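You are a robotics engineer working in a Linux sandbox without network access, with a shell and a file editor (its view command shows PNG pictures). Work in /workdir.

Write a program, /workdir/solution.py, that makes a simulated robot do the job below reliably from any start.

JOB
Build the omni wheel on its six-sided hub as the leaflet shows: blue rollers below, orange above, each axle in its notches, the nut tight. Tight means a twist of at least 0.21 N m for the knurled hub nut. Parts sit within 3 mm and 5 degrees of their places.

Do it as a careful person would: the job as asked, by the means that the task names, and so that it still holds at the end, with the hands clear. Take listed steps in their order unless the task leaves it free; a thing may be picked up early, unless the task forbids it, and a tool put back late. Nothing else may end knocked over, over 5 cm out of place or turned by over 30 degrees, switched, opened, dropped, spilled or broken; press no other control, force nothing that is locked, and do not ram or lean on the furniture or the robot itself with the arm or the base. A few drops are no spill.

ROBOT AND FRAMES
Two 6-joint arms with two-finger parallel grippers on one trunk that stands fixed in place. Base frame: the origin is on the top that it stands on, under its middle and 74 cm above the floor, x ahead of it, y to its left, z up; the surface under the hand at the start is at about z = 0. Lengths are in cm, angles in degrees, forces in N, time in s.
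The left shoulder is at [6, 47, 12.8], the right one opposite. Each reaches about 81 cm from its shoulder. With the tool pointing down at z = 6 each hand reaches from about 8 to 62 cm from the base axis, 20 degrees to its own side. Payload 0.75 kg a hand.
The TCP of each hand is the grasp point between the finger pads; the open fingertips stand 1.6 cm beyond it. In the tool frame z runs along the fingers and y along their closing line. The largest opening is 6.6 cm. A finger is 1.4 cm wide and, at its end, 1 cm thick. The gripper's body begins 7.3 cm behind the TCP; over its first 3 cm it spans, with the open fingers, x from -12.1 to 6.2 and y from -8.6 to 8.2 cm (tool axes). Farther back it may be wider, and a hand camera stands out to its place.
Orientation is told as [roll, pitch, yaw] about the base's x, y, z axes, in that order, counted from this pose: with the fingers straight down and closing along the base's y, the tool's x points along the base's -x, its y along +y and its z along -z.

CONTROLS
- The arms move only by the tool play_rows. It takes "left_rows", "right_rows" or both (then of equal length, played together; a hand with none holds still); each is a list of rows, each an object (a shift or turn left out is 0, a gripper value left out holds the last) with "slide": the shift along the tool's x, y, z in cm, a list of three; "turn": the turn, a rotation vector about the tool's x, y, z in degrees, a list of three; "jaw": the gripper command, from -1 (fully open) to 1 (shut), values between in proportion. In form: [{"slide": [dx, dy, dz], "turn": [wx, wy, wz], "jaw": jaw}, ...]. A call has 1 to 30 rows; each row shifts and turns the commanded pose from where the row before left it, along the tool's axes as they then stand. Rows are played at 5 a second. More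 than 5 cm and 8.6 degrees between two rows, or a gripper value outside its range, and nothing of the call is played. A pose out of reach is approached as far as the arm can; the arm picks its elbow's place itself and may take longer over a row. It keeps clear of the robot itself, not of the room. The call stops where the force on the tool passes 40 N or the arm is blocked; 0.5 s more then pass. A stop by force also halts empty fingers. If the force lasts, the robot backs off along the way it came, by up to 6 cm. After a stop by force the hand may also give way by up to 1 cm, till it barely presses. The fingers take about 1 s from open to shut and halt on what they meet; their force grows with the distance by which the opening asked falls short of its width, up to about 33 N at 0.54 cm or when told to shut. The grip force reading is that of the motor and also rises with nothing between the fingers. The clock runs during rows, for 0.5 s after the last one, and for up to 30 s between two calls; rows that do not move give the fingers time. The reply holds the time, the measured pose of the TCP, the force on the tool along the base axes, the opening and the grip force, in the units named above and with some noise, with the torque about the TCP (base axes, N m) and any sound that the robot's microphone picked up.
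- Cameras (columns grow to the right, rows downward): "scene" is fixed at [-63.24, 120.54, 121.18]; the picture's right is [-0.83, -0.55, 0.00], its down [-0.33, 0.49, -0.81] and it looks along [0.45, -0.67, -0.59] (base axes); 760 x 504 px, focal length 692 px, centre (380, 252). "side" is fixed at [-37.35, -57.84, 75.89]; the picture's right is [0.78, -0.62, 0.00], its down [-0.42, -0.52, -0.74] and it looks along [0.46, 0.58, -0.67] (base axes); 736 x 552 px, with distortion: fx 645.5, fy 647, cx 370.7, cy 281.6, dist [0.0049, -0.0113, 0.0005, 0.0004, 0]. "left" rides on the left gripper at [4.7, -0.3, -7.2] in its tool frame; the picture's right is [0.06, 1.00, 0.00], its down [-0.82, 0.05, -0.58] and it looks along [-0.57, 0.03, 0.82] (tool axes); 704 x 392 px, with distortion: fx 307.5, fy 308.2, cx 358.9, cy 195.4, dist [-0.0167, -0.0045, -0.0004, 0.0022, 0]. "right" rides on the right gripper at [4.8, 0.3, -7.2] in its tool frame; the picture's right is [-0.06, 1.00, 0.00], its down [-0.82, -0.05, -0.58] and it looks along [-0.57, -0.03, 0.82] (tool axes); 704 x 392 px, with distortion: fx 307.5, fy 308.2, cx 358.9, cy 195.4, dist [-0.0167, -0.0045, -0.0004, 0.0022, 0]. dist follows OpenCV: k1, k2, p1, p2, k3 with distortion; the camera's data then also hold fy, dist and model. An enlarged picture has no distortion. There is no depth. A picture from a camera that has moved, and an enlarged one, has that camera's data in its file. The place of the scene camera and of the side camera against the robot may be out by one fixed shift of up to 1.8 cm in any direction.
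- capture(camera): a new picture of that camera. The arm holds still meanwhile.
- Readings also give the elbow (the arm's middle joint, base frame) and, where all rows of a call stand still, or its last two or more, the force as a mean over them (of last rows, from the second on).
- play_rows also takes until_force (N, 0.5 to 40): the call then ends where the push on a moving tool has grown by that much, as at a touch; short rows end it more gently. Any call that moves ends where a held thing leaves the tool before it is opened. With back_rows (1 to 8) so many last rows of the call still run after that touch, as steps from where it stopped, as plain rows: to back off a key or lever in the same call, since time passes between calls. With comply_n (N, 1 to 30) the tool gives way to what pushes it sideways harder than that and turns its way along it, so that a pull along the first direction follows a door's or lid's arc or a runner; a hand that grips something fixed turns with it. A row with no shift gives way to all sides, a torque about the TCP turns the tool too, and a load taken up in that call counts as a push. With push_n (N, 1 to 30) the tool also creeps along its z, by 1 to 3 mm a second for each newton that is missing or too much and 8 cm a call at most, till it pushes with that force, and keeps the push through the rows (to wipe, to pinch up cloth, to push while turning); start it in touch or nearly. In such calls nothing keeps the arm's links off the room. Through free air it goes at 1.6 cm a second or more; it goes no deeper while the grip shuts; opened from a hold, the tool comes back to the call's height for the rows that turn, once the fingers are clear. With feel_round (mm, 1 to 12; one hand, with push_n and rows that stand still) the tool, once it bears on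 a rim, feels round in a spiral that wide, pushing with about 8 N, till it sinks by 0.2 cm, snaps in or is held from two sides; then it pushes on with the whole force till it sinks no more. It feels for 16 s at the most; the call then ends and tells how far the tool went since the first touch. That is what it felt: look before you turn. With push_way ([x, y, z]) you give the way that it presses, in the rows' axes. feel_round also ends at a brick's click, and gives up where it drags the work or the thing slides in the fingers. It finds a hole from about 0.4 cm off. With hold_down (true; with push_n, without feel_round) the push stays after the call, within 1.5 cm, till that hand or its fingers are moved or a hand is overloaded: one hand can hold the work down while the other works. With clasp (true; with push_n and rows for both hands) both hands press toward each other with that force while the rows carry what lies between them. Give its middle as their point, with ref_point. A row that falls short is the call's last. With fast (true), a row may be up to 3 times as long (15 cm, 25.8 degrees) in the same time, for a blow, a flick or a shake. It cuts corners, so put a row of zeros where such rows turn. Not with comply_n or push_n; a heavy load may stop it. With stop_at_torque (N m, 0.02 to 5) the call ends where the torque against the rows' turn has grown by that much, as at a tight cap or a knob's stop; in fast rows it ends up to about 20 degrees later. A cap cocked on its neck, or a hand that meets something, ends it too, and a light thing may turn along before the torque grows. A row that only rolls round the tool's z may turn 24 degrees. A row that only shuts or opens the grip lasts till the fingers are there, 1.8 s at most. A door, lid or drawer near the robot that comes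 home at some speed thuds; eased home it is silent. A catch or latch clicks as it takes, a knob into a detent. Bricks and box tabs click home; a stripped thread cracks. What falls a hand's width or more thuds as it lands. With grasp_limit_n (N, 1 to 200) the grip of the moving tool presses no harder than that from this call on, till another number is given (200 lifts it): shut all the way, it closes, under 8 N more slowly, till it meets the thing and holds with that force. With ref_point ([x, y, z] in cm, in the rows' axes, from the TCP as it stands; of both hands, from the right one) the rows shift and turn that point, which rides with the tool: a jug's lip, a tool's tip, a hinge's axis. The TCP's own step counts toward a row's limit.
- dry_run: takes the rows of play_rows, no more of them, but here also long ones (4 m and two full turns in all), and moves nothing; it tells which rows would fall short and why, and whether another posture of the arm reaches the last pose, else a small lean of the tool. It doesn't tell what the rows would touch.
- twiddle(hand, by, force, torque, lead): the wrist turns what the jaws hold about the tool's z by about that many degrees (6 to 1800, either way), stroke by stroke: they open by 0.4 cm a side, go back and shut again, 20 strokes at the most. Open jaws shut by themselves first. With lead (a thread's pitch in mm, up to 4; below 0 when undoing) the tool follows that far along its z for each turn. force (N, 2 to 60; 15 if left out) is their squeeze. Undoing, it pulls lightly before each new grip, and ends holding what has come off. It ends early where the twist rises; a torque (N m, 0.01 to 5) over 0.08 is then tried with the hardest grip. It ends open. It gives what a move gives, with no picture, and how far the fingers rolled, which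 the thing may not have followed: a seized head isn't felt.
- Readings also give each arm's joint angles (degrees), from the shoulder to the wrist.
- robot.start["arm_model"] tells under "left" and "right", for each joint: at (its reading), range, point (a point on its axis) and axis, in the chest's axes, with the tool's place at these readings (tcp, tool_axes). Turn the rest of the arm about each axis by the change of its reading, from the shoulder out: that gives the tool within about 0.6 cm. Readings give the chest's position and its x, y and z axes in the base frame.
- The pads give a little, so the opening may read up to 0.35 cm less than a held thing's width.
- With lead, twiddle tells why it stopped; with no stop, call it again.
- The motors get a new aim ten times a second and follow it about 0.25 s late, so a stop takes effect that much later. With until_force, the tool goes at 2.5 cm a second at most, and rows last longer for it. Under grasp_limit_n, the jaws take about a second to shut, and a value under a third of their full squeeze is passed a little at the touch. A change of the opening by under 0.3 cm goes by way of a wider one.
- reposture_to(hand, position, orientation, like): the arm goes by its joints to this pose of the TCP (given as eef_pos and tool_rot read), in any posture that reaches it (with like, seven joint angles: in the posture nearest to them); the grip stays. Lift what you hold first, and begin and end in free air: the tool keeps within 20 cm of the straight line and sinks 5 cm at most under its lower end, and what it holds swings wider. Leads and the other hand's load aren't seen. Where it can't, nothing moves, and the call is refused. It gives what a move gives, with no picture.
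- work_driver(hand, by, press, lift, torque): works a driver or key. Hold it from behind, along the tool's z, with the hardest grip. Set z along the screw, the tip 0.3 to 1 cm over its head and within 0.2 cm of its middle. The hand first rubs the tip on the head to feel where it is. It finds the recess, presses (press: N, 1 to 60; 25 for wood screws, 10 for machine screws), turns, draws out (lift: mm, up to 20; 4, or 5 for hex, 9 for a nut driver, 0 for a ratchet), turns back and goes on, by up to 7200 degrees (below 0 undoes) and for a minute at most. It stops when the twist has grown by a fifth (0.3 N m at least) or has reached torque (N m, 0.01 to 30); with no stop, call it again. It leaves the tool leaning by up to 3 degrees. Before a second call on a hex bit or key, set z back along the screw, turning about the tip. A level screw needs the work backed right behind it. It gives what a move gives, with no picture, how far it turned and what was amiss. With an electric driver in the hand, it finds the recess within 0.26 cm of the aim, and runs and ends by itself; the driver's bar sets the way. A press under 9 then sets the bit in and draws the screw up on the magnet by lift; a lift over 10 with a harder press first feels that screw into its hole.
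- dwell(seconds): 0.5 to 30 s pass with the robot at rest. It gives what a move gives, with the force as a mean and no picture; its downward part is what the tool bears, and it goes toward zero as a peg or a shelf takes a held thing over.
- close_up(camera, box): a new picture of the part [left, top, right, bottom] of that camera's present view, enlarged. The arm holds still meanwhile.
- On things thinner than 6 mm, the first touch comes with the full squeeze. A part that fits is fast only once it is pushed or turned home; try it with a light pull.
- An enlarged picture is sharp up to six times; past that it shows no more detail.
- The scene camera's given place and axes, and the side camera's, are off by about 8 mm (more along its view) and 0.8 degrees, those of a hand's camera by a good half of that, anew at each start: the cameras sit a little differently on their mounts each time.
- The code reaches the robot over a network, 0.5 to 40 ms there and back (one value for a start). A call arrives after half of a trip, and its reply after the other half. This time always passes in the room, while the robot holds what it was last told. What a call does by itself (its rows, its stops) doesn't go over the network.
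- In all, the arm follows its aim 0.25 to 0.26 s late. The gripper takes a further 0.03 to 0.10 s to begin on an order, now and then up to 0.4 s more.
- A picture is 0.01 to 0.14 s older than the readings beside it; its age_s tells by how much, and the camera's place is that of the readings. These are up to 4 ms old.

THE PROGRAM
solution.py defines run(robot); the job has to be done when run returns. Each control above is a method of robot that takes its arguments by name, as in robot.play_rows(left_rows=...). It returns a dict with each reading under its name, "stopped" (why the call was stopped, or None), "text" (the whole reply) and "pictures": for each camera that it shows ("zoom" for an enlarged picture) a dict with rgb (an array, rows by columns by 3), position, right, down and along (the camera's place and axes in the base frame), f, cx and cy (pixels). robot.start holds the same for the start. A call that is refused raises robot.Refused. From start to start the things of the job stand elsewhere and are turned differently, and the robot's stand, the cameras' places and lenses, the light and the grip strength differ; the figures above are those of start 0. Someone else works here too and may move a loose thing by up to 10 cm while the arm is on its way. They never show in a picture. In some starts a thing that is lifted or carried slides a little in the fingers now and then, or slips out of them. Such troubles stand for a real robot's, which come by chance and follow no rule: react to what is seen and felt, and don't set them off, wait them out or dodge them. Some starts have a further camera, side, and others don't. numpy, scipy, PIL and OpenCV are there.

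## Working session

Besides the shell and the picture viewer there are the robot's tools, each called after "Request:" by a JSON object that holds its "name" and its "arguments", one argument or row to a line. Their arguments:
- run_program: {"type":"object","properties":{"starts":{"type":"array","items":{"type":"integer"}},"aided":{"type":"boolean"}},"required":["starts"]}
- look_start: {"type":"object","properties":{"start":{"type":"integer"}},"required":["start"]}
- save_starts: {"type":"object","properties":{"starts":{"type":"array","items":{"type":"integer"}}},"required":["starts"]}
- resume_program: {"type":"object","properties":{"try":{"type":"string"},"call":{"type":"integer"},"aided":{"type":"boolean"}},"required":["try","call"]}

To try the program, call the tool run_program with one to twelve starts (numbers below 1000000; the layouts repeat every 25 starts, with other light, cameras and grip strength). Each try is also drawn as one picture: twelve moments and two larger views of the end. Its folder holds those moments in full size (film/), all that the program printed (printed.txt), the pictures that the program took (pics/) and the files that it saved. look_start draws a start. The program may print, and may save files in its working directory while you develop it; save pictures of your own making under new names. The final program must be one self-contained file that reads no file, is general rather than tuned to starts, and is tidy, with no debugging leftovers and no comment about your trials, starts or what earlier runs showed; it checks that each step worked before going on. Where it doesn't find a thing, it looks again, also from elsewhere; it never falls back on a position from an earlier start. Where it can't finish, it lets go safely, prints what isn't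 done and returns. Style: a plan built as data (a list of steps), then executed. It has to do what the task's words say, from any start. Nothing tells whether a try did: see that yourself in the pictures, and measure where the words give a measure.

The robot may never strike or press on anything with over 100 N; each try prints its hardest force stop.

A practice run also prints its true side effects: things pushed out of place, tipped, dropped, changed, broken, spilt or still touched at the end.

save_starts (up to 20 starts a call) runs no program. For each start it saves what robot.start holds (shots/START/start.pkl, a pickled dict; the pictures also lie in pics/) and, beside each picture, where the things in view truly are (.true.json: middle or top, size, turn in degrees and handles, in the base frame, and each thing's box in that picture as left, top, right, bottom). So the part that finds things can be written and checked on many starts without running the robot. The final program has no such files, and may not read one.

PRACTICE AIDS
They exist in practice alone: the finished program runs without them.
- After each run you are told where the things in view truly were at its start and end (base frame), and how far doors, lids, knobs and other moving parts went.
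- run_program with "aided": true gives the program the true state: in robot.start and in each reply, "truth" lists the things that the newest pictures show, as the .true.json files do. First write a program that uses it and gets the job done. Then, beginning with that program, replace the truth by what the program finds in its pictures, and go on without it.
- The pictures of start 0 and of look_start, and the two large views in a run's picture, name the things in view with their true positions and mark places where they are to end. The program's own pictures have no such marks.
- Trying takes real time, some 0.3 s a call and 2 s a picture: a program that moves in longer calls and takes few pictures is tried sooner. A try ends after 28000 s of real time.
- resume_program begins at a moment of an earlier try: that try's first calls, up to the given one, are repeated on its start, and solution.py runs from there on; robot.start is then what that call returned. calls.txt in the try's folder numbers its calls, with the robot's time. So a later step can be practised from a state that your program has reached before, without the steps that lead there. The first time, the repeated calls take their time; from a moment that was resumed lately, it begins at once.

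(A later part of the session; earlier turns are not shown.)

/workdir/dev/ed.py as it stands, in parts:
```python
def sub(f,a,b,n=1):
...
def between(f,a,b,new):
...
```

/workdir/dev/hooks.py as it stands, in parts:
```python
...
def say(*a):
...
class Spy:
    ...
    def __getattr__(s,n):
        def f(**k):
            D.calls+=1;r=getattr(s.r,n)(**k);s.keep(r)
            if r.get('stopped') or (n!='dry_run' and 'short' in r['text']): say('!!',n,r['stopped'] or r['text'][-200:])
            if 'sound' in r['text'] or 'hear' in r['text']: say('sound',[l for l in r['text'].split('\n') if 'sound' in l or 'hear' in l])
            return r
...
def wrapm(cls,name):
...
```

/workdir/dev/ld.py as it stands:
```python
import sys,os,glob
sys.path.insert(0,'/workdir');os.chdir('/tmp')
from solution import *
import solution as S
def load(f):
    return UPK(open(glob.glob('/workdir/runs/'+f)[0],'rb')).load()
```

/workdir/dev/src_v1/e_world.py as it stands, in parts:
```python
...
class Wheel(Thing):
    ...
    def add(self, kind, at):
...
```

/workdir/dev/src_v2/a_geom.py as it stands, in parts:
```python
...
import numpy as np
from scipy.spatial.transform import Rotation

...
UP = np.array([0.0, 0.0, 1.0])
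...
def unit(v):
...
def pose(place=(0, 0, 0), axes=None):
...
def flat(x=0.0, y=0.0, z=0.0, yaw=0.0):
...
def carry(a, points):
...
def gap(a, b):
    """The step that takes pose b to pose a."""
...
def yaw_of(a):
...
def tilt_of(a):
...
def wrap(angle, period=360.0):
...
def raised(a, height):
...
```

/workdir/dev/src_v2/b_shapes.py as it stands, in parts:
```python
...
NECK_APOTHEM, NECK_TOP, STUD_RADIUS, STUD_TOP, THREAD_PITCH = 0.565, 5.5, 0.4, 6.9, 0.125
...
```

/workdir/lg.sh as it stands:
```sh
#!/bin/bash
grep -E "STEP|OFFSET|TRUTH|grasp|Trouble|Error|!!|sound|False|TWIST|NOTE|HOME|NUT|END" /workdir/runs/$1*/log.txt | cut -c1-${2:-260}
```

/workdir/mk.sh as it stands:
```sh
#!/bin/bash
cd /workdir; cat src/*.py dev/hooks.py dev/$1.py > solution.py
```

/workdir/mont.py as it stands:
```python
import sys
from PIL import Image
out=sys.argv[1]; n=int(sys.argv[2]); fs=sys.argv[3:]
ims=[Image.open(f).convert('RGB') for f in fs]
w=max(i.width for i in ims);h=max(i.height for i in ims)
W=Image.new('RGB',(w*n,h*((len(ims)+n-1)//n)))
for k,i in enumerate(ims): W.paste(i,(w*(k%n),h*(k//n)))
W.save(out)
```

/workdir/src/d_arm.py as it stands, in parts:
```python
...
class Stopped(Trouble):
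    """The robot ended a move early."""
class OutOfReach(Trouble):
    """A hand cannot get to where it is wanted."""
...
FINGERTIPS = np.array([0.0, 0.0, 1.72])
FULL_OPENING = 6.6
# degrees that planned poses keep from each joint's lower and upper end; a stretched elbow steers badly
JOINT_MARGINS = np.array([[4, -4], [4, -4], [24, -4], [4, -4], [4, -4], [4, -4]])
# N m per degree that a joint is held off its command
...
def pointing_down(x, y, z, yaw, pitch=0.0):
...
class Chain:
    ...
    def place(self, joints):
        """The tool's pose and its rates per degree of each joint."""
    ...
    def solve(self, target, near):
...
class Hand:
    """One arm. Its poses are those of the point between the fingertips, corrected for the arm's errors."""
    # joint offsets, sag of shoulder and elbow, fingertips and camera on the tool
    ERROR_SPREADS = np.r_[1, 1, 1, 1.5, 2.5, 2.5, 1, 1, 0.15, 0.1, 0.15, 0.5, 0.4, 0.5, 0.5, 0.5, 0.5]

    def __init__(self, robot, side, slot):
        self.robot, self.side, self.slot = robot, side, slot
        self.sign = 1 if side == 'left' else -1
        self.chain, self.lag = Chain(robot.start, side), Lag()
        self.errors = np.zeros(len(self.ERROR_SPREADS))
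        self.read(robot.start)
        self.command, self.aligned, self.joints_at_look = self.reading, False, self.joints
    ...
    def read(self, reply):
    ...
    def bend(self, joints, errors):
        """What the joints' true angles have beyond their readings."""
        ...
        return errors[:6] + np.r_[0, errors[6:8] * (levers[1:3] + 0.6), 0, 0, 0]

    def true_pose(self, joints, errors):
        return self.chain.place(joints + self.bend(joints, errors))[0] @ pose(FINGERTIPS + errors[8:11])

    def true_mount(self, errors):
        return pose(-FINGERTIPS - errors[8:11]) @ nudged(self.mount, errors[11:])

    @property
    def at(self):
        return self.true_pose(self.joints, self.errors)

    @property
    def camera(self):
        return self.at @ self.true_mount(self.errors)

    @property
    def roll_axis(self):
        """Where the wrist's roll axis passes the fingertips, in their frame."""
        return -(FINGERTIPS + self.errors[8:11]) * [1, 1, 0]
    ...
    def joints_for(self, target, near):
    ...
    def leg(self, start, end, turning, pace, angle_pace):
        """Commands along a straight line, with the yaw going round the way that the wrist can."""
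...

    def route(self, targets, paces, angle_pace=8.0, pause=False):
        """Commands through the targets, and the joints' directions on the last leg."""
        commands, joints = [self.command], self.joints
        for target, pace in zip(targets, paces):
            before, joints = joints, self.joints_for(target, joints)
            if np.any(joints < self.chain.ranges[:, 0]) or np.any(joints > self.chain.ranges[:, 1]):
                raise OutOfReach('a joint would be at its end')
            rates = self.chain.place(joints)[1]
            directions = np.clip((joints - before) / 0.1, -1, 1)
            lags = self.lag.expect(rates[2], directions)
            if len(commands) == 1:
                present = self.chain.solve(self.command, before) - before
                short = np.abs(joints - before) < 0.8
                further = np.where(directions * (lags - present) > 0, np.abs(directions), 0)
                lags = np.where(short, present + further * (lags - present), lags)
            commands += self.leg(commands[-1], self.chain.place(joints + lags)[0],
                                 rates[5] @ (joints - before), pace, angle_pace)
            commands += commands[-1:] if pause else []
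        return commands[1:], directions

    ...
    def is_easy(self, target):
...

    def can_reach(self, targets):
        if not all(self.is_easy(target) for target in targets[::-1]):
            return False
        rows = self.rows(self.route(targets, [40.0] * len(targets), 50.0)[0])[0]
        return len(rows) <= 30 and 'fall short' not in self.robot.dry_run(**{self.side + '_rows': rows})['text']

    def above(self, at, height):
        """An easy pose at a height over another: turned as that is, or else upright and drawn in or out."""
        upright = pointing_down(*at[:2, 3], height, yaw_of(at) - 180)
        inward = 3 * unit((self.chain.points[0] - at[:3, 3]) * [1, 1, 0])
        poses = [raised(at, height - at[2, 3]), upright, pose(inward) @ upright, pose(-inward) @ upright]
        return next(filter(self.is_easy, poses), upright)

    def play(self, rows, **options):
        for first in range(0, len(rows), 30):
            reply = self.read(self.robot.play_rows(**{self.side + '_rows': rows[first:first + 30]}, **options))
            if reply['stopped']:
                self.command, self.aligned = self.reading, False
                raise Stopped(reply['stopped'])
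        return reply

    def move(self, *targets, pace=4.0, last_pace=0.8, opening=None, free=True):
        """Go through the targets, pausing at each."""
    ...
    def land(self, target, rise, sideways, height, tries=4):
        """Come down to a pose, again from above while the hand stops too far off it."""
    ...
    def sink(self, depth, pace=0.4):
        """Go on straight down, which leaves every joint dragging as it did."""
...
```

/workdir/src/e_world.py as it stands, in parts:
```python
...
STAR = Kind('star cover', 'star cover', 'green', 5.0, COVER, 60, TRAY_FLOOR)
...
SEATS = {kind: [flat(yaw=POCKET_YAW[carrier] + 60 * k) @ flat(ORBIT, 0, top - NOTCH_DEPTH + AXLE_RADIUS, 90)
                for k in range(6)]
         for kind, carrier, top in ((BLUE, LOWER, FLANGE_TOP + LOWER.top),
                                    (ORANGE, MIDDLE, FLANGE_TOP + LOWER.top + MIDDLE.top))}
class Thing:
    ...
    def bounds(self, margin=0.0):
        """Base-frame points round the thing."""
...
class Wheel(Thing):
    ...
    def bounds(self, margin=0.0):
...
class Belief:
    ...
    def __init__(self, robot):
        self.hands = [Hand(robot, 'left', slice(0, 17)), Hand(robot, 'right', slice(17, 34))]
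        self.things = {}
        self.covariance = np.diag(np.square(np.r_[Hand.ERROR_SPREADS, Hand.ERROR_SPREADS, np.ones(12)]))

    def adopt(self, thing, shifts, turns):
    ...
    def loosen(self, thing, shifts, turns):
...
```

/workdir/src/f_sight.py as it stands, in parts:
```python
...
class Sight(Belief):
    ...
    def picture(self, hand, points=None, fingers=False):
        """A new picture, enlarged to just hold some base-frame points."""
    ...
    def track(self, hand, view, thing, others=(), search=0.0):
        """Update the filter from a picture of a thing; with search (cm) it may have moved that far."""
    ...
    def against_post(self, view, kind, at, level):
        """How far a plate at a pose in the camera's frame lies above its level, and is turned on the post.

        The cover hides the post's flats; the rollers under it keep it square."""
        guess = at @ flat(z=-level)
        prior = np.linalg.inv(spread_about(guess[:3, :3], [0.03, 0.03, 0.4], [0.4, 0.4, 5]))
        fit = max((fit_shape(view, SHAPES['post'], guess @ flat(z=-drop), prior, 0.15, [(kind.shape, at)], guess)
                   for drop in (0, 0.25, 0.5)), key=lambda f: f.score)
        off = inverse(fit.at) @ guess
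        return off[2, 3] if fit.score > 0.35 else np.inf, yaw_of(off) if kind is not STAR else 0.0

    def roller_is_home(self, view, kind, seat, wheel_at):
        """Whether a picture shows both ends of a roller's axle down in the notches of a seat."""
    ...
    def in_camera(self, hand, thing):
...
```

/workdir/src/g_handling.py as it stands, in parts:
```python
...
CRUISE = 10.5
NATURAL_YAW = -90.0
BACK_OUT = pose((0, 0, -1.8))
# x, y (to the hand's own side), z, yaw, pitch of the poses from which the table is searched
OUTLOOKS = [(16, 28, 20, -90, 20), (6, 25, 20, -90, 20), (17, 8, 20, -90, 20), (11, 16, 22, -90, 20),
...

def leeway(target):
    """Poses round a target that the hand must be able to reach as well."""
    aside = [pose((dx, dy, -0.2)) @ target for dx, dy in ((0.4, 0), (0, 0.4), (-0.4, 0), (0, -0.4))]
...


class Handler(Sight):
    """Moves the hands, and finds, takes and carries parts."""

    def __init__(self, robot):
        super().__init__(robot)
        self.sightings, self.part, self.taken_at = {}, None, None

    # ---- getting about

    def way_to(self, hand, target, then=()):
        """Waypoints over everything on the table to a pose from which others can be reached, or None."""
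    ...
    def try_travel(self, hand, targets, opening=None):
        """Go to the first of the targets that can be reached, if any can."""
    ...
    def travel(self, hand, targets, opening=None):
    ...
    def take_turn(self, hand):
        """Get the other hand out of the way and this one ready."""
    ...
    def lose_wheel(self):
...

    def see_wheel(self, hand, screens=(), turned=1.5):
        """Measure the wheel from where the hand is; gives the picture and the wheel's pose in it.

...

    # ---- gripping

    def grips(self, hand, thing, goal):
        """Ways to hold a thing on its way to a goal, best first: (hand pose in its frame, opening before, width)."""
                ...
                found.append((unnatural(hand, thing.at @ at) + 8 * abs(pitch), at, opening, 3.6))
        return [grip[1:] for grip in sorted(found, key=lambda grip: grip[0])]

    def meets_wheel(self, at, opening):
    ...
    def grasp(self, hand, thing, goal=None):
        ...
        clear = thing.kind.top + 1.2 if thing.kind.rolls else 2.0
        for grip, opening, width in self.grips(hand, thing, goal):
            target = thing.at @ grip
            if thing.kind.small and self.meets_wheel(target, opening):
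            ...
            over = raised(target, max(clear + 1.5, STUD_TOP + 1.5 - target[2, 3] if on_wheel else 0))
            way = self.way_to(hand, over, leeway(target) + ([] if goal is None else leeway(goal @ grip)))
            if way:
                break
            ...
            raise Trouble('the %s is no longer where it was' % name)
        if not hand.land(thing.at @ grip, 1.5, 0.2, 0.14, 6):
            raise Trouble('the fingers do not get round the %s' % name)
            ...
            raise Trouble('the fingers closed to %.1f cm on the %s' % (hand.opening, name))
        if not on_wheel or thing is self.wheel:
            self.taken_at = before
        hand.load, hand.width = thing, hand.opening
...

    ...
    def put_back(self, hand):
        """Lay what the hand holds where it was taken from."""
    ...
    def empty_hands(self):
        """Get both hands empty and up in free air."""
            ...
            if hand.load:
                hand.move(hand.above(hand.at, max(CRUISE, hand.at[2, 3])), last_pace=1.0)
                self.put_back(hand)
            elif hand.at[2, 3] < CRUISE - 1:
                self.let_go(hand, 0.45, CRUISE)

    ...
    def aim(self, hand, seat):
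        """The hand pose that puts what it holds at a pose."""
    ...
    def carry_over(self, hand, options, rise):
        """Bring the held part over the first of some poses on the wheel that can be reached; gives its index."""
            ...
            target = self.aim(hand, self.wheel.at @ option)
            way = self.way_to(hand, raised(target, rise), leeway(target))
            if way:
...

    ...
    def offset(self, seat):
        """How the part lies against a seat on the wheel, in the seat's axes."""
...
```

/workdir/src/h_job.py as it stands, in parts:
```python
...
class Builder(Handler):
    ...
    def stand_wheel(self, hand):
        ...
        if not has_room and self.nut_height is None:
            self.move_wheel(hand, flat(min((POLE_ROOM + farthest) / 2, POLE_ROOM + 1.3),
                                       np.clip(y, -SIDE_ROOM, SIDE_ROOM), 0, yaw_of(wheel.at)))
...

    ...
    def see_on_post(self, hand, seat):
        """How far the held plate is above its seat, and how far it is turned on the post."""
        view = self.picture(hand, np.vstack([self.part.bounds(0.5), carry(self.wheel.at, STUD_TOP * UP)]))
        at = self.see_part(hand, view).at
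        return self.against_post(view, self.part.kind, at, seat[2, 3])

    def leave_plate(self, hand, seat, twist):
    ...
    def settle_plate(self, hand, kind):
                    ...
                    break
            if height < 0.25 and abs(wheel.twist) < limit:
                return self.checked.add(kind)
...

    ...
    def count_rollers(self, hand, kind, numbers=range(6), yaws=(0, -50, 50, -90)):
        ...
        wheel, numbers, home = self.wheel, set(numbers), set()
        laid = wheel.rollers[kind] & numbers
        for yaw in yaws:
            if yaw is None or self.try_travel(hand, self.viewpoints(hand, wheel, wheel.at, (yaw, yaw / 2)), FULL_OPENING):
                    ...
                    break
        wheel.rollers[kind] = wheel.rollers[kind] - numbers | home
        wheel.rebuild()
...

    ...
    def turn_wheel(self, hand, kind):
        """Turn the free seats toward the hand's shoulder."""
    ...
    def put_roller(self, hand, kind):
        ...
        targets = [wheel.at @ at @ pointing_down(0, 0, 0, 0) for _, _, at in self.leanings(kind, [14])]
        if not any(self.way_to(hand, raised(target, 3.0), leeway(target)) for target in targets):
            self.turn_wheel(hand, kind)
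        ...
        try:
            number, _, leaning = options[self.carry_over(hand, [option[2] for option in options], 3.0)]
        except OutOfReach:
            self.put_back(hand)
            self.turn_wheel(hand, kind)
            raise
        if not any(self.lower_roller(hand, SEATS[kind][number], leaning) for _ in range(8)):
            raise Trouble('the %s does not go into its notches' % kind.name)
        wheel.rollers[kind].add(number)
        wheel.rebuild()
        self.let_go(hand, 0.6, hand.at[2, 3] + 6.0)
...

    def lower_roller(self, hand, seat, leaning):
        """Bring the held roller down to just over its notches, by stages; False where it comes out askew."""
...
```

```bash
cd /workdir && cat > /tmp/a.py <<'E'
import sys,re;sys.path.insert(0,'/workdir/dev')
from ld import *
for d in sorted(glob.glob('/workdir/runs/03[012]_start*')):
    L=open(d+'/log.txt').read().split('\n')
    for step,hi in (('STEP lay in blue roller 3',0),('STEP lay in orange roller 3',1)):
        k=[i for i,l in enumerate(L) if step in l]
        if not k: continue
        c=int(re.search(r' c(\d+)',L[k[0]]).group(1));tr=[l for l in L[:k[0]] if 'TRUTH hub' in l][-1]
        t=np.array(re.search(r'hub \[(.*?)\]',tr).group(1).split(),float)
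        try: b=load(d.split('/')[-1]+'/state%04d.pkl'%c)[0]
        except Exception as e: continue
        h=b.hands[hi];tgt=pointing_down(*b.wheel.at[:2,3],3,-90*h.sign);q=h.joints_for(tgt,h.joints);rd=(h.chain.place(q)[0]@pose(FINGERTIPS))[:3,3]
        print(d[-11:],h.side[0],'belief-truth',(b.wheel.at[:2,3]-t[:2]),'reading-truth',rd-np.r_[t[:2],3],'err',h.errors[:8])
E
python /tmp/a.py
```

```text
/030_start3 l belief-truth [-0.53  0.02] reading-truth [-0.47 -0.57 -0.29] err [-0.03  0.08 -0.45 -0.13  2.02 -2.37  0.38  0.19]
/030_start3 r belief-truth [-0.01  0.52] reading-truth [ 0.31 -0.13 -0.27] err [ 0.04  0.24 -0.62  1.18 -0.59 -2.74  0.47 -0.25]
/031_start0 l belief-truth [1.32 0.39] reading-truth [-0.01  0.34 -0.28] err [-0.16  0.27 -0.81 -3.29  0.22 -0.14  0.58  0.73]
/031_start1 l belief-truth [-0.28  0.05] reading-truth [-0.49 -0.69 -0.07] err [-0.08  0.18 -0.63 -0.77  2.33 -0.71 -0.17  0.47]
/031_start1 r belief-truth [ 0.95 -0.67] reading-truth [-0.92  0.38  0.27] err [-0.77  0.64 -0.49 -4.36  1.89 -2.73  0.57  0.13]
031_start13 l belief-truth [1.44 0.55] reading-truth [-0.16  0.7   0.18] err [-0.03  0.55 -0.6  -4.07 -1.16  0.61  0.39  0.89]
031_start16 l belief-truth [ 0.44 -0.1 ] reading-truth [ 0.25  0.54 -0.24] err [-0.14  0.03 -0.6   0.22 -1.23 -0.26  0.15  0.88]
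031_start16 r belief-truth [ 1.15 -0.4 ] reading-truth [ 0.01 -0.6  -0.18] err [-0.17  0.07 -0.25 -2.64 -1.02 -0.84  0.07  0.31]
031_start24 l belief-truth [2.47 1.17] reading-truth [-0.41  0.07  0.3 ] err [-0.64  0.53 -0.29 -7.41  0.12 -0.49  0.47  0.19]
031_start24 r belief-truth [ 0.24 -0.22] reading-truth [-0.22 -0.02  0.23] err [ 0.32  0.53 -0.24 -2.17  0.25  2.97  0.34  0.01]
/031_start5 l belief-truth [-0.68 -0.28] reading-truth [-0.54 -0.82 -0.18] err [-0.01  0.47 -1.   -0.01  2.61  1.87  0.61  0.29]
/031_start6 l belief-truth [-1.68 -0.96] reading-truth [ 0.75  0.11 -0.35] err [-0.16 -0.35 -0.54  7.77 -0.76  0.74  0.35  0.33]
/031_start6 r belief-truth [0.49 0.09] reading-truth [ 0.15 -0.32 -0.12] err [ 0.08  0.32 -0.54 -0.82 -0.61  2.32  0.36 -0.33]
/032_start0 l belief-truth [1.38 0.45] reading-truth [-0.23  0.43 -0.21] err [-0.46  0.39 -0.84 -3.39  0.08 -0.02  0.72  0.69]
/032_start0 r belief-truth [0.61 0.75] reading-truth [ 1.32 -1.1  -0.34] err [-0.15  0.38 -1.31  3.43 -2.61 -1.27  0.59  0.07]
032_start12 l belief-truth [-0.69 -0.54] reading-truth [ 0.33  0.06 -0.33] err [ 0.2   0.24 -0.44  2.7  -0.36 -0.32  0.67 -0.29]
032_start12 r belief-truth [-0.38  0.32] reading-truth [0.06 0.55 0.01] err [-0.37  0.6  -0.77  1.97  1.66 -2.89  0.33  0.24]
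032_start13 l belief-truth [1.33 0.7 ] reading-truth [-0.07  0.76  0.29] err [ 0.11  0.61 -0.24 -4.   -1.25  0.58  0.58  0.22]
032_start13 r belief-truth [-0.31  0.55] reading-truth [ 0.6  -0.07  0.06] err [-0.09  0.28 -0.26  3.15 -0.89  3.42  0.1   0.12]
032_start14 l belief-truth [-0.55 -0.44] reading-truth [-0.17 -0.33 -0.42] err [-0.06  0.33 -1.33  1.24  1.54 -4.38  0.46  0.53]
032_start14 r belief-truth [-0.67  0.73] reading-truth [ 0.25  0.36 -0.33] err [ 0.01  0.23 -0.94  2.84  0.92  2.5   0.44 -0.12]
032_start18 l belief-truth [-1.2  -0.75] reading-truth [ 0.63  0.35 -0.45] err [ 0.49  0.08 -0.68  4.42 -0.88  0.67  0.63 -0.26]
032_start18 r belief-truth [-0.88  0.34] reading-truth [-0.59  1.17 -0.07] err [-0.02  0.24 -0.24  0.34  2.51  0.69  0.32  0.17]
/032_start2 l belief-truth [ 0.48 -0.29] reading-truth [ 0.47  0.5  -0.36] err [-0.04  0.29 -0.9   0.54 -0.91  0.93  0.94  0.36]
/032_start2 r belief-truth [0.25 0.05] reading-truth [-0.33  0.3  -0.18] err [-0.02  0.41 -0.92 -1.8   1.44  3.48  0.33  0.09]
032_start24 l belief-truth [2.63 0.92] reading-truth [-0.44  0.17  0.31] err [-0.8   0.56 -0.34 -7.24  0.09 -0.24  0.49  0.32]
/032_start4 l belief-truth [0.66 0.3 ] reading-truth [-0.25  0.15  0.28] err [ 0.11  0.73 -0.55 -2.91  0.11  2.47  0.16  0.01]
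/032_start4 r belief-truth [ 0.83 -0.29] reading-truth [-0.75  0.24  0.27] err [-0.11  0.77 -0.86 -4.6   1.22  1.59  0.28  0.13]
/032_start5 l belief-truth [-0.4  -0.09] reading-truth [-0.39 -0.7  -0.27] err [-0.16  0.29 -0.81 -0.04  2.57  1.74  0.74  0.28]
/032_start5 r belief-truth [ 0.27 -0.  ] reading-truth [-0.16  0.05  0.06] err [ 0.09  0.74 -1.   -1.41  0.94  1.03  0.37  0.23]
/032_start7 l belief-truth [-0.32 -0.33] reading-truth [-0.07 -0.19 -0.43] err [ 0.2   0.2  -0.79  0.17  0.84  5.67  0.58  0.38]
/032_start7 r belief-truth [0.2  0.19] reading-truth [ 0.15 -0.5  -0.07] err [ 0.4   0.9  -1.63 -0.61  0.34  7.14  0.28 -0.02]
```

```bash
cd /workdir && cat > dev/e24.py <<'E'
class Done(BaseException): pass
@wrapm(Builder,'lower_roller')
def _(old,s,hand,seat,leaning):
    say('NOTE lean',180-tilt_of(s.aim(hand,s.wheel.at@leaning)),'seat',(s.wheel.at@seat)[:3,3])
    r=old(s,hand,seat,leaning)
    def rep(t):
        q=hand.read(s.robot.dwell(seconds=.5));A=hand.at[:3,:3].T
        say('NOTE',t,s.offset(seat),'tilt %.1f'%(180-tilt_of(hand.at)),'F',A@q['left_wrist_force'],'M',A@q['left_moment'],hand.reading[:3,3],hand.reading[:3,2])
    rep('end')
    for k in range(3): hand.sink(.4);rep('sunk')
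    for cam in ('scene','side'):
        if cam in ROBOT_START['pictures']:
            p=ROBOT_START['pictures'][cam];d=np.array([8,-1,7])-p['position'];u=p['f']*np.array([d@p['right'],d@p['down']])/(d@p['along'])+[p['cx'],p['cy']]
            Image.fromarray(s.robot.close_up(camera=cam,box=[int(u[0]-90),int(u[1]-70),int(u[0]+90),int(u[1]+70)])['pictures']['zoom']['rgb']).save(cam+'.png')
    Image.fromarray(s.robot.capture(camera='left')['pictures']['left']['rgb']).save('left.png')
    r=s.hands[1];s.travel(r,[pointing_down(22,-24,14,120,35),pointing_down(22,-26,16,100,30)])
    Image.fromarray(s.robot.capture(camera='right')['pictures']['right']['rgb']).save('right.png')
    raise Done
_r2=run
def run(robot):
    global ROBOT_START,RESUME
    ROBOT_START={'pictures':{c:robot.capture(camera=c)['pictures'][c] for c in ('scene',)}}
    try: ROBOT_START['pictures']['side']=robot.capture(camera='side')['pictures']['side']
    except Exception: pass
    RESUME='/workdir/runs/032_start24/state0201.pkl'
    try: _r2(robot)
    except Done: pass
E
./mk.sh e24
```

```text
(no output)
```

Request:
{"name": "resume_program", "arguments": {
  "try": "032_start24",
  "call": 201
}}

```text
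start 24: the program ran to its end; ended at 240 s after 41 calls; force stops 0; side effects: omni blue is still touched; picture: runs/040_start24/film.png
truly, at the start (base frame, cm): six-sided hub middle [19.6, 2.1, 3.5], turned -100.0 degrees; lower carrier middle [15.7, 18.0, 1.2], turned -103.0 degrees; middle carrier middle [19.8, -13.3, 1.6], turned -94.0 degrees; star cover middle [18.9, -25.9, 0.8], turned -94.0 degrees; blue roller middle [5.3, 33.5, 1.5], turned -103.0 degrees; blue roller middle [3.8, 26.7, 1.5], turned -103.0 degrees; blue roller middle [2.2, 19.9, 1.5], turned -103.0 degrees; blue roller middle [10.0, 32.5, 1.5], turned -103.0 degrees; blue roller middle [8.5, 25.6, 1.5], turned -103.0 degrees; blue roller middle [6.9, 18.8, 1.5], turned -103.0 degrees; orange roller middle [6.3, -11.7, 1.5], turned -94.0 degrees; orange roller middle [5.8, -18.7, 1.5], turned -94.0 degrees; orange roller middle [5.3, -25.7, 1.5], turned -94.0 degrees; orange roller middle [11.0, -12.1, 1.5], turned -94.0 degrees; orange roller middle [10.6, -19.0, 1.5], turned -94.0 degrees; orange roller middle [10.1, -26.0, 1.5], turned -94.0 degrees
truly, at the end (base frame, cm): six-sided hub middle [14.7, 0.4, 3.5], turned -102.0 degrees; lower carrier middle [14.7, 0.4, 1.6], turned -101.0 degrees; middle carrier middle [19.8, -13.3, 1.6], turned -94.0 degrees; star cover middle [18.9, -25.9, 0.8], turned -94.0 degrees; blue roller middle [18.4, 1.8, 2.0], turned -71.0 degrees; blue roller middle [3.7, 26.7, 1.5], turned -103.0 degrees; blue roller middle [2.2, 19.9, 1.5], turned -103.0 degrees; blue roller middle [10.9, -1.0, 3.0], turned -73.0 degrees; blue roller middle [17.7, -2.2, 2.0], turned -131.0 degrees; blue roller middle [11.7, 3.0, 2.0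], turned -131.0 degrees; orange roller middle [6.3, -11.7, 1.5], turned -94.0 degrees; orange roller middle [5.8, -18.7, 1.5], turned -94.0 degrees; orange roller middle [5.3, -25.7, 1.5], turned -94.0 degrees; orange roller middle [11.0, -12.1, 1.5], turned -94.0 degrees; orange roller middle [10.6, -19.0, 1.5], turned -94.0 degrees; orange roller middle [10.1, -26.0, 1.5], turned -94.0 degrees
```

```bash
cd /workdir; grep -E "NOTE|!!|OFFS" runs/040_start24/log.txt | cut -d']' -f2- | cut -c1-330; ls runs/040_start24/*.png; python mont.py v/m.png 2 runs/040_start24/{scene,side,left,right}.png 2>/dev/null || python mont.py v/m.png 2 runs/040_start24/{scene,left,right}.png
```

```text
 NOTE lean 12.63456388551387 seat [13.51 -0.06  2.06]
 OFFSET [ 0.   -0.02  1.76 -0.    0.36  0.03]
 OFFSET [ 0.06 -0.08  1.12  0.    0.28 -0.09]
 OFFSET [ 0.1  -0.11  0.98 -0.   -0.21 -0.77]
 OFFSET [ 0.12 -0.12  0.96 -0.   -0.3  -0.79]
 NOTE end [ 0.12 -0.12  0.96 -0.   -0.3  -0.79] tilt 12.1 F [  2.     3.59 -13.84] M [ 1.24 -0.11  0.59] [10.21 -0.45  4.15] [ 0.08  0.08 -0.99]
 !! play_rows 8]
 OFFSET [ 0.14 -0.13  0.95 -0.   -0.4  -0.8 ]
 NOTE sunk [ 0.14 -0.13  0.95 -0.   -0.4  -0.8 ] tilt 12.1 F [  1.26   4.76 -12.98] M [ 1.2  -0.    0.57] [10.21 -0.47  4.14] [ 0.08  0.07 -0.99]
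 !! play_rows 8]
 OFFSET [ 0.15 -0.13  0.95 -0.   -0.4  -0.8 ]
 NOTE sunk [ 0.15 -0.13  0.95 -0.   -0.4  -0.8 ] tilt 12.0 F [  1.11   3.6  -12.52] M [1.2  0.07 0.49] [10.21 -0.48  4.14] [ 0.08  0.07 -0.99]
 !! play_rows 8]
 OFFSET [ 0.2  -0.14  0.98 -0.   -0.4  -0.79]
 NOTE sunk [ 0.2  -0.14  0.98 -0.   -0.4  -0.79] tilt 12.0 F [  0.47   3.56 -12.43] M [1.16 0.05 0.45] [10.22 -0.53  4.17] [ 0.08  0.07 -0.99]
runs/040_start24/film.png
runs/040_start24/left.png
runs/040_start24/right.png
runs/040_start24/scene.png
runs/040_start24/side.png
```

View /workdir/v/m.png

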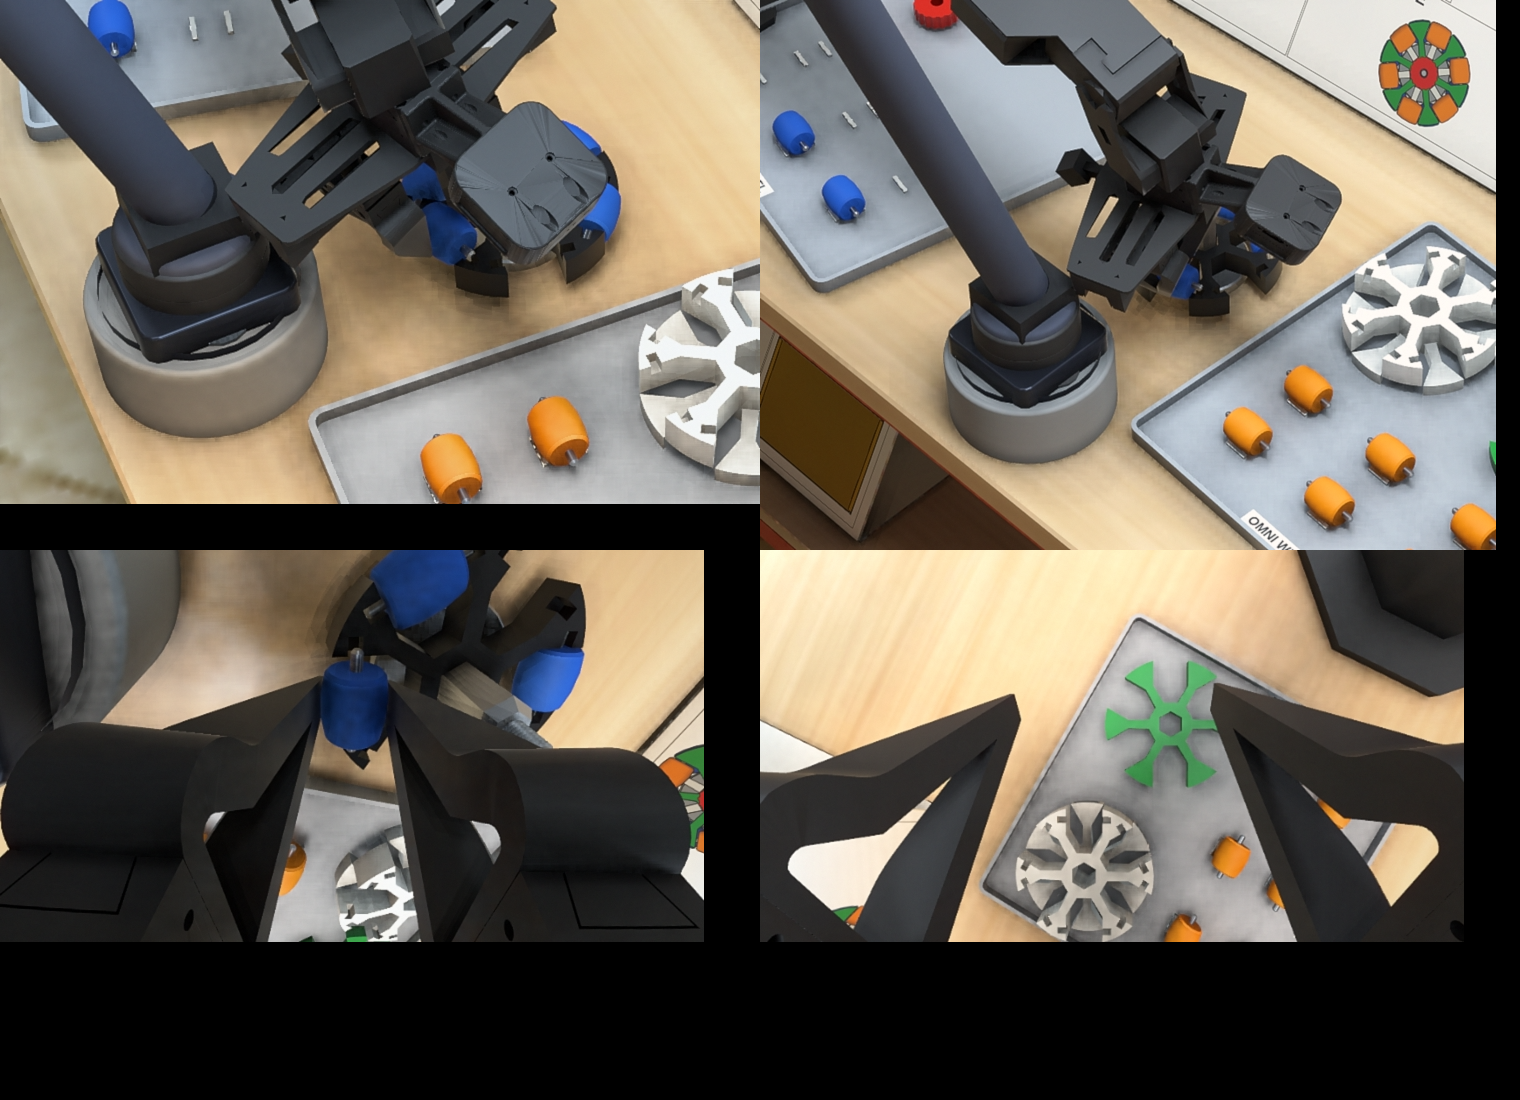

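```bash
cd /workdir && ls runs/040_start24/pics | tail -12; cat > /tmp/a.py <<'E'
import json,glob,numpy as np,cv2
from PIL import Image
out=[]
for f in sorted(glob.glob('/workdir/runs/040_start24/pics/*zoom*.json'))[-2:]:
    c=json.load(open(f));im=np.array(Image.open(f[:-5]+'.png').convert('RGB'));print({k:v for k,v in c.items()})
    im=cv2.resize((255*(im/255.)**.6).astype(np.uint8),None,fx=2,fy=2)
    R=np.array([c['right'],c['down'],c['along']])
    def px(p):
        d=(np.array(p,float)-c['position'])@R.T;return 2*(c['f']*d[...,:2]/d[...,2:]+[c['cx'],c['cy']])
    a=np.linspace(0,2*np.pi,60)
    for r,z in ((6,0),(6,4.5),(3.5,8.5),(2,11),(2,20)):
        cv2.polylines(im,[px(np.c_[r*np.cos(a),r*np.sin(a),0*a+z]).astype(np.int32)],True,(255,0,0),1)
    for r,z in ((4,6.5),(2.3,11)):
        cv2.polylines(im,[px([[r,r,z],[r,-r,z],[-r,-r,z],[-r,r,z]]).astype(np.int32)],True,(0,255,0),1)
    u=px([0,0,7]).astype(int);out.append(im[max(u[1]-380,0):u[1]+380,max(u[0]-350,0):u[0]+350])
h=min(o.shape[0] for o in out);Image.fromarray(np.hstack([o[:h] for o in out])).save('/workdir/v/m.png')
E
python /tmp/a.py
```

```text
256_zoom.json
256_zoom.png
259_zoom.json
259_zoom.png
267_zoom.json
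267_zoom.png
268_zoom.json
268_zoom.png
269_left.json
269_left.png
273_right.json
273_right.png
{'position': [-11.53, -62.42, 81.02], 'right': [0.8861, -0.4634, 0.0], 'down': [-0.3427, -0.6553, -0.6731], 'along': [0.3119, 0.5965, -0.7395], 'f': 2296.8, 'cx': 646.4, 'cy': 187.2, 'age_s': 0.06}
{'position': [-70.02, -88.89, 133.03], 'right': [0.6968, -0.7172, 0.0], 'down': [-0.5072, -0.4928, -0.707], 'along': [0.5071, 0.4927, -0.7072], 'f': 2928.6, 'cx': 516.6, 'cy': 171.3, 'age_s': 0.122}
```

View /workdir/v/m.png

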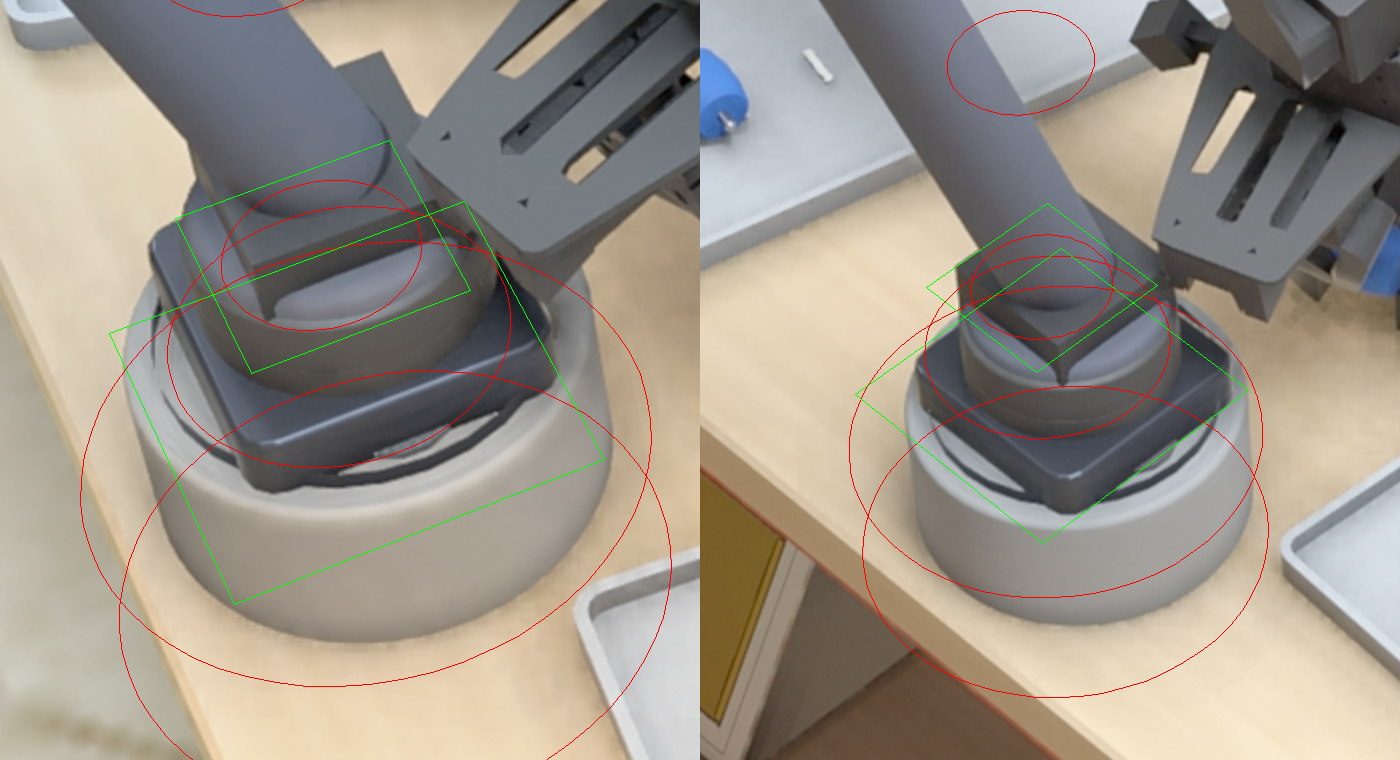

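```bash
cd /workdir && grep -H measure_easel runs/03[012]*/log.txt | cut -c6-16,25-120; python - <<'E'
import json,glob
for s in range(25):
    f=glob.glob(f'shots/{s}/**/*scene.true.json',recursive=True)
    if f:
        t=json.load(open(f[0]));t=t['things'] if isinstance(t,dict) else t
        print(s,[(x['name'][:6],x['centre'][:2]) for x in t if 'hub' in x['name'] and 'nut' not in x['name'] or 'leaf' in x['name'] or 'chart' in x['name']],end='; ')
E
```

```text
030_start3/[13 c51 t50] measure_easel [30.8  0. ] -7.0
031_start0/[13 c51 t48] measure_easel [29.2  0. ] -7.0
031_start1/[13 c51 t49] measure_easel [31.  0.] 5.0
031_start13:[13 c51 t48] measure_easel [33.  0.] 3.0000000000000004
031_start16:[13 c51 t49] measure_easel [28.8  0. ] -3.0000000000000004
031_start24:[13 c51 t50] measure_easel [34.2  0. ] 5.0
031_start5/[13 c51 t47] measure_easel [32.  0.] -11.0
031_start6/[13 c51 t49] measure_easel [29.  0.] 3.0000000000000004
032_start0/[13 c51 t49] measure_easel [29.6  0. ] -5.0
032_start12:[13 c51 t51] measure_easel [32.6  0. ] -7.0
032_start13:[13 c51 t50] measure_easel [33.  0.] 3.0000000000000004
032_start14:[13 c51 t49] measure_easel [33.  0.] -3.0000000000000004
032_start18:[13 c51 t49] measure_easel [30.6  0. ] 1.0
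032_start2/[13 c51 t50] measure_easel [33.2  0. ] -7.0
032_start24:[13 c51 t51] measure_easel [34.4  0. ] 5.0
032_start4/[13 c51 t51] measure_easel [33.6  0. ] -5.0
032_start5/[13 c51 t48] measure_easel [32.4  0. ] -11.0
032_start7/[13 c51 t50] measure_easel [31.4  0. ] 3.0000000000000004
0 [('six-si', [18.5, -5.9])]; 1 [('six-si', [20.1, -2.5])]; 2 [('six-si', [14.5, 0.6])]; 3 [('six-si', [17.4, -1.0])]; 4 [('six-si', [12.7, 2.8])]; 5 [('six-si', [12.9, 0.9])]; 6 [('six-si', [13.7, 2.4])]; 7 [('six-si', [20.3, 0.8])]; 8 [('six-si', [19.1, -0.9])]; 9 [('six-si', [20.2, 3.7])]; 10 [('six-si', [17.5, -0.9])]; 11 [('six-si', [16.7, 2.9])]; 12 [('six-si', [20.3, -2.2])]; 13 [('six-si', [17.7, -1.1])]; 14 [('six-si', [18.1, -1.6])]; 15 [('six-si', [20.2, 1.0])]; 16 [('six-si', [20.8, 1.8])]; 17 [('six-si', [14.5, -2.6])]; 18 [('six-si', [15.5, -2.9])]; 19 [('six-si', [15.2, -1.6])]; 20 [('six-si', [17.9, -3.1])]; 21 [('six-si', [15.4, -0.9])]; 22 [('six-si', [19.6, -0.3])]; 23 [('six-si', [18.0, 0.0])]; 24 [('six-si', [19.6, 2.1])]; 
```

```bash
cd /workdir && cp -r src dev/src_v3 && python - <<'E'
import sys;sys.path.insert(0,'dev')
from ed import *
f='src/d_arm.py'
sub(f,"ERROR_SPREADS = np.r_[1, 1, 1, 1.5, 2.5, 2.5, 1, 1,","ERROR_SPREADS = np.r_[2.5, 1, 1.2, 3.5, 2.5, 3, 1, 1,")
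sub(f,'''    @property
    def at(self):
        return self.true_pose(self.joints, self.errors)
''','''    def error_covariance(self):
        """How the errors may be at first: they turn the hand by degrees, yet shift it by millimetres only."""
        joints = self.chain.solve(pointing_down(17, 10 * self.sign, 6, -90 * self.sign), self.joints)
        places = [self.true_pose(joints, 1e-3 * step)[:3, 3] for step in np.eye(len(self.errors))]
        rates = (np.array(places) - self.true_pose(joints, self.errors)[:3, 3]) / 1e-3
        return np.linalg.inv(np.diag(self.ERROR_SPREADS ** -2) + rates @ rates.T / 0.5 ** 2)

    @property
    def at(self):
        return self.true_pose(self.joints, self.errors)
''')
sub(f,'''    def route(self, targets, paces, angle_pace=8.0, pause=False):
        """Commands through the targets, and the joints' directions on the last leg."""
''','''    def route(self, targets, paces, angle_pace=8.0, pause=False, bent=False):
        """Commands through the targets (with bent: the true poses), and the joints' directions on the last leg."""
''')
sub(f,'''            commands += self.leg(commands[-1], self.chain.place(joints + lags)[0],
                                 rates[5] @ (joints - before), pace, angle_pace)
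''','''            end = self.chain.place(joints + (self.bend(joints, self.errors) if bent else lags))[0]
            commands += self.leg(commands[-1], end, rates[5] @ (joints - before), pace, angle_pace)
''')
between(f,'    def can_reach(','    def above(','''    def can_reach(self, targets):
        """Whether the arm gets through the targets, and stays clear of the robot also as it is truly bent."""
        if not all(self.is_easy(target) for target in targets[::-1]):
            return False
        for bent, fault in ((False, 'fall short'), (True, 'would meet')):
            rows = self.rows(self.route(targets, [40.0] * len(targets), 50.0, bent=bent)[0])[0]
            if len(rows) > 30 or fault in self.robot.dry_run(**{self.side + '_rows': rows})['text']:
                return False
        return True

    def leeway(self, target, room=0.9):
        """Poses round a target that must be in reach as well, one of them nearer to the robot's pole or shoulder."""
        nearer = min(((body - target[:3, 3]) * [1, 1, 0] for body in (0, self.chain.points[0])), key=np.linalg.norm)
        shifts = [room * unit(nearer), (0.4, 0, 0), (0, 0.4, 0), (-0.4, 0, 0), (0, -0.4, 0)]
        return [raised(pose(shift) @ target, -0.2) for shift in shifts] + [target @ BACK_OUT]

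''')
sub(f,'''            if reply['stopped']:
                self.command, self.aligned = self.reading, False
                raise Stopped(reply['stopped'])
''','''            if reply['stopped'] or 'hand out of reach' in reply['text']:
                self.command, self.aligned = self.reading, False
                raise Stopped(reply['stopped']) if reply['stopped'] else OutOfReach('the arm fell short of a pose')
''')
sub(f,"FULL_OPENING = 6.6\n","FULL_OPENING = 6.6\nBACK_OUT = pose((0, 0, -1.8))\n")
f='src/e_world.py'
sub(f,'''        self.covariance = np.diag(np.square(np.r_[Hand.ERROR_SPREADS, Hand.ERROR_SPREADS, np.ones(12)]))
''','''        self.covariance = block_diag(*(hand.error_covariance() for hand in self.hands), np.eye(12))
''')
sub('src/a_geom.py','from scipy.spatial','from scipy.linalg import block_diag\nfrom scipy.spatial')
f='src/g_handling.py'
sub(f,"BACK_OUT = pose((0, 0, -1.8))\n","")
between(f,'def leeway(target):','class Handler','')
sub(f,"self.sightings, self.part, self.taken_at = {}, None, None","self.sightings, self.failed_grips, self.part, self.taken_at = {}, [], None, None")
between(f,'    def see_wheel(','    # ---- gripping','''    def try_to_see_wheel(self, hand, screens=(), turned=1.5):
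        """Measure the wheel from where the hand is; gives the picture and the wheel's pose in it, or None.

        screens are (shape, pose) pairs in the wheel's frame that may hide some of it."""
        wheel = self.wheel
        self.loosen(wheel, [0.15, 0.15, 0.02], [0.2, 0.2, turned])
        view = self.picture(hand, np.vstack([wheel.bounds(0.8), carry(wheel.at, 1.1 * STUD_TOP * UP)]))
        at = self.in_camera(hand, wheel)[1]
        fit = self.track(hand, view, wheel, [(shape, at @ place) for shape, place in screens], search=2.0)
        return fit and (view, fit.at)

    def see_wheel(self, hand, screens=(), turned=1.5):
        return self.try_to_see_wheel(hand, screens, turned) or self.lose_wheel()

''')
sub(f,'''        return [grip[1:] for grip in sorted(found, key=lambda grip: grip[0])]
''','''        found.sort(key=lambda grip: (self.failures_like(thing.at @ grip[1]), grip[0]))
        return [grip[1:] for grip in found]

    def failures_like(self, at):
        """How often the fingers have failed to get hold at about this pose."""
        return sum(np.all(np.abs(gap(at, failed)) < [1, 1, 1, 10, 10, 10]) for failed in self.failed_grips)
''')
sub(f,"        for grip, opening, width in self.grips(hand, thing, goal):\n","        for room, (grip, opening, width) in itertools.product((0.9, 0.3), self.grips(hand, thing, goal)):\n")
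sub(f,"            way = self.way_to(hand, over, leeway(target) + ([] if goal is None else leeway(goal @ grip)))\n",
"            way = self.way_to(hand, over, hand.leeway(target, room) + ([] if goal is None else hand.leeway(goal @ grip)))\n")
sub(f,'''        if not hand.land(thing.at @ grip, 1.5, 0.2, 0.14, 6):''','''        self.failed_grips.append(target)
        if not hand.land(thing.at @ grip, 1.5, 0.2, 0.14, 6):''')
sub(f,'''        if not on_wheel or thing is self.wheel:
''','''        self.failed_grips.pop()
        if not on_wheel or thing is self.wheel:
''')
sub(f,"raised(target, rise), leeway(target))","raised(target, rise), hand.leeway(target))")
sub(f,'''                hand.move(hand.above(hand.at, max(CRUISE, hand.at[2, 3])), last_pace=1.0)
                self.put_back(hand)
''','''                hand.move(hand.above(hand.at, max(CRUISE, hand.at[2, 3])), last_pace=1.0)
                self.take_turn(hand)
                self.put_back(hand)
''')
f='src/h_job.py'
sub(f,"POLE_ROOM + 1.3)","POLE_ROOM + 2)")
sub(f,'''        """How far the held plate is above its seat, and how far it is turned on the post."""
''','''        """How far the held plate is above its seat, and how far it is turned on the post.

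        The cover hides the post's flats, so its turn is reckoned from that of the carrier under it."""
''')
sub(f,'''        return self.against_post(view, self.part.kind, at, seat[2, 3])
''','''        height, twist = self.against_post(view, self.part.kind, at, seat[2, 3])
        return height, self.offset(seat)[5] + self.wheel.twist if self.part.kind is STAR else twist
''')
sub(f,"if height < 0.25 and abs(wheel.twist) < limit:","if height < 0.25 and (kind is STAR or abs(wheel.twist) < limit):")
between(f,"        laid = wheel.rollers[kind] & numbers\n","        wheel.rollers[kind] = wheel","""        laid, seen = wheel.rollers[kind] & numbers, False
        for yaw in yaws:
            viewpoints = () if yaw is None else self.viewpoints(hand, wheel, wheel.at, (yaw, yaw / 2))
            sight = (yaw is None or self.try_travel(hand, viewpoints, FULL_OPENING)) and self.try_to_see_wheel(hand)
            if sight:
                seen, (view, at) = True, sight
                home |= {k for k in numbers - home if self.roller_is_home(view, kind, SEATS[kind][k], at)}
                wheel.twist = self.against_post(view, wheel.kind, at @ flat(z=wheel.level), wheel.level)[1]
                if len(home) >= len(laid):
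                    break
        if not seen:
            self.lose_wheel()
""")
sub(f,"raised(target, 3.0), leeway(target)) for","raised(target, 3.0), hand.leeway(target)) for")
between(f,"        try:\n            number, _, leaning","        wheel.rollers[kind].add(number)","""        try:
            number, _, leaning = options[self.carry_over(hand, [option[2] for option in options], 3.0)]
            if not any(self.lower_roller(hand, SEATS[kind][number], leaning) for _ in range(8)):
                raise OutOfReach('the %s does not go into its notches' % kind.name)
        except OutOfReach:
            self.empty_hands()
            self.turn_wheel(hand, kind)
            raise
""")
f='src/f_sight.py'
sub(f,'''and is turned on the post.

        The cover hides the post's flats; the rollers under it keep it square."""''','''and is turned on the post."""''')
sub(f,"yaw_of(off) if kind is not STAR else 0.0","yaw_of(off)")
E
cat dev/ed.py; grep -n "class Fit" -A12 src/c_fit.py; cat >> dev/hooks.py <<'E'
@wrapm(Builder,'lower_roller')
def _(old,s,hand,seat,leaning):
    r=old(s,hand,seat,leaning);say('LEAN %.0f'%(180-tilt_of(hand.at)),bool(r),hand.load.kind.name[:4],'dir %.0f'%wrap(yaw_of(s.wheel.at@seat)-90),'hub',s.wheel.at[:2,3]);return r
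E
sed -i 's/HOME|NUT/HOME|LEAN|NUT/' lg.sh; sed -i "s/n!='dry_run' and 'short' in r\['text'\]): say('!!',n,r\['stopped'\] or r\['text'\]\[-200:\])/n!='dry_run' and 'short' in r['text']): say('!!',n,r['stopped'] or [l for l in r['text'].split('\\\\n') if 'short' in l])/" dev/hooks.py; grep -n "'!!'" dev/hooks.py; cat dev/full.py; ./mk.sh full; python dev/lint.py | grep -v "unused local"
```

```text
def sub(f,a,b,n=1):
    f='/workdir/'+f;s=open(f).read();assert a in s,(f,a);open(f,'w').write(s.replace(a,b) if n==0 else s.replace(a,b,n))
def between(f,a,b,new):
    f='/workdir/'+f;s=open(f).read();i=s.index(a);j=s.index(b,i) if b else len(s);open(f,'w').write(s[:i]+new+s[j:])
114:class Fit:
115-    """A shape's pose in the camera's frame, how well the picture bears it out, and how surely."""
116-
117-    def __init__(self, at, score, count, information):
118-        self.at, self.score, self.count, self.information = at, score, count, information
119-
120-
121-def fit_shape(view, shape, guess, prior, reach=0.3, others=(), anchor=None):
122-    """Pull a shape onto the edges of a picture, from up to reach (cm) off; prior holds it near anchor."""
123-    at, anchor = guess, guess if anchor is None else anchor
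124-    scale = view.f / max(guess[2, 3], 3.0)
125-    width, information, weights = max(reach * scale / 2, 1.2), np.zeros((6, 6)), np.zeros(1)
126-    widths = np.r_[np.geomspace(width, 1.2, 2 + int(2 * np.log2(width / 1.2))), 1.2]
19:            if r.get('stopped') or (n!='dry_run' and 'short' in r['text']): say('!!',n,r['stopped'] or [l for l in r['text'].split('\n') if 'short' in l])

long 253 122
long 836 123
long 856 122
long 960 121
long 1052 121
long 1344 121
1846 lines
```

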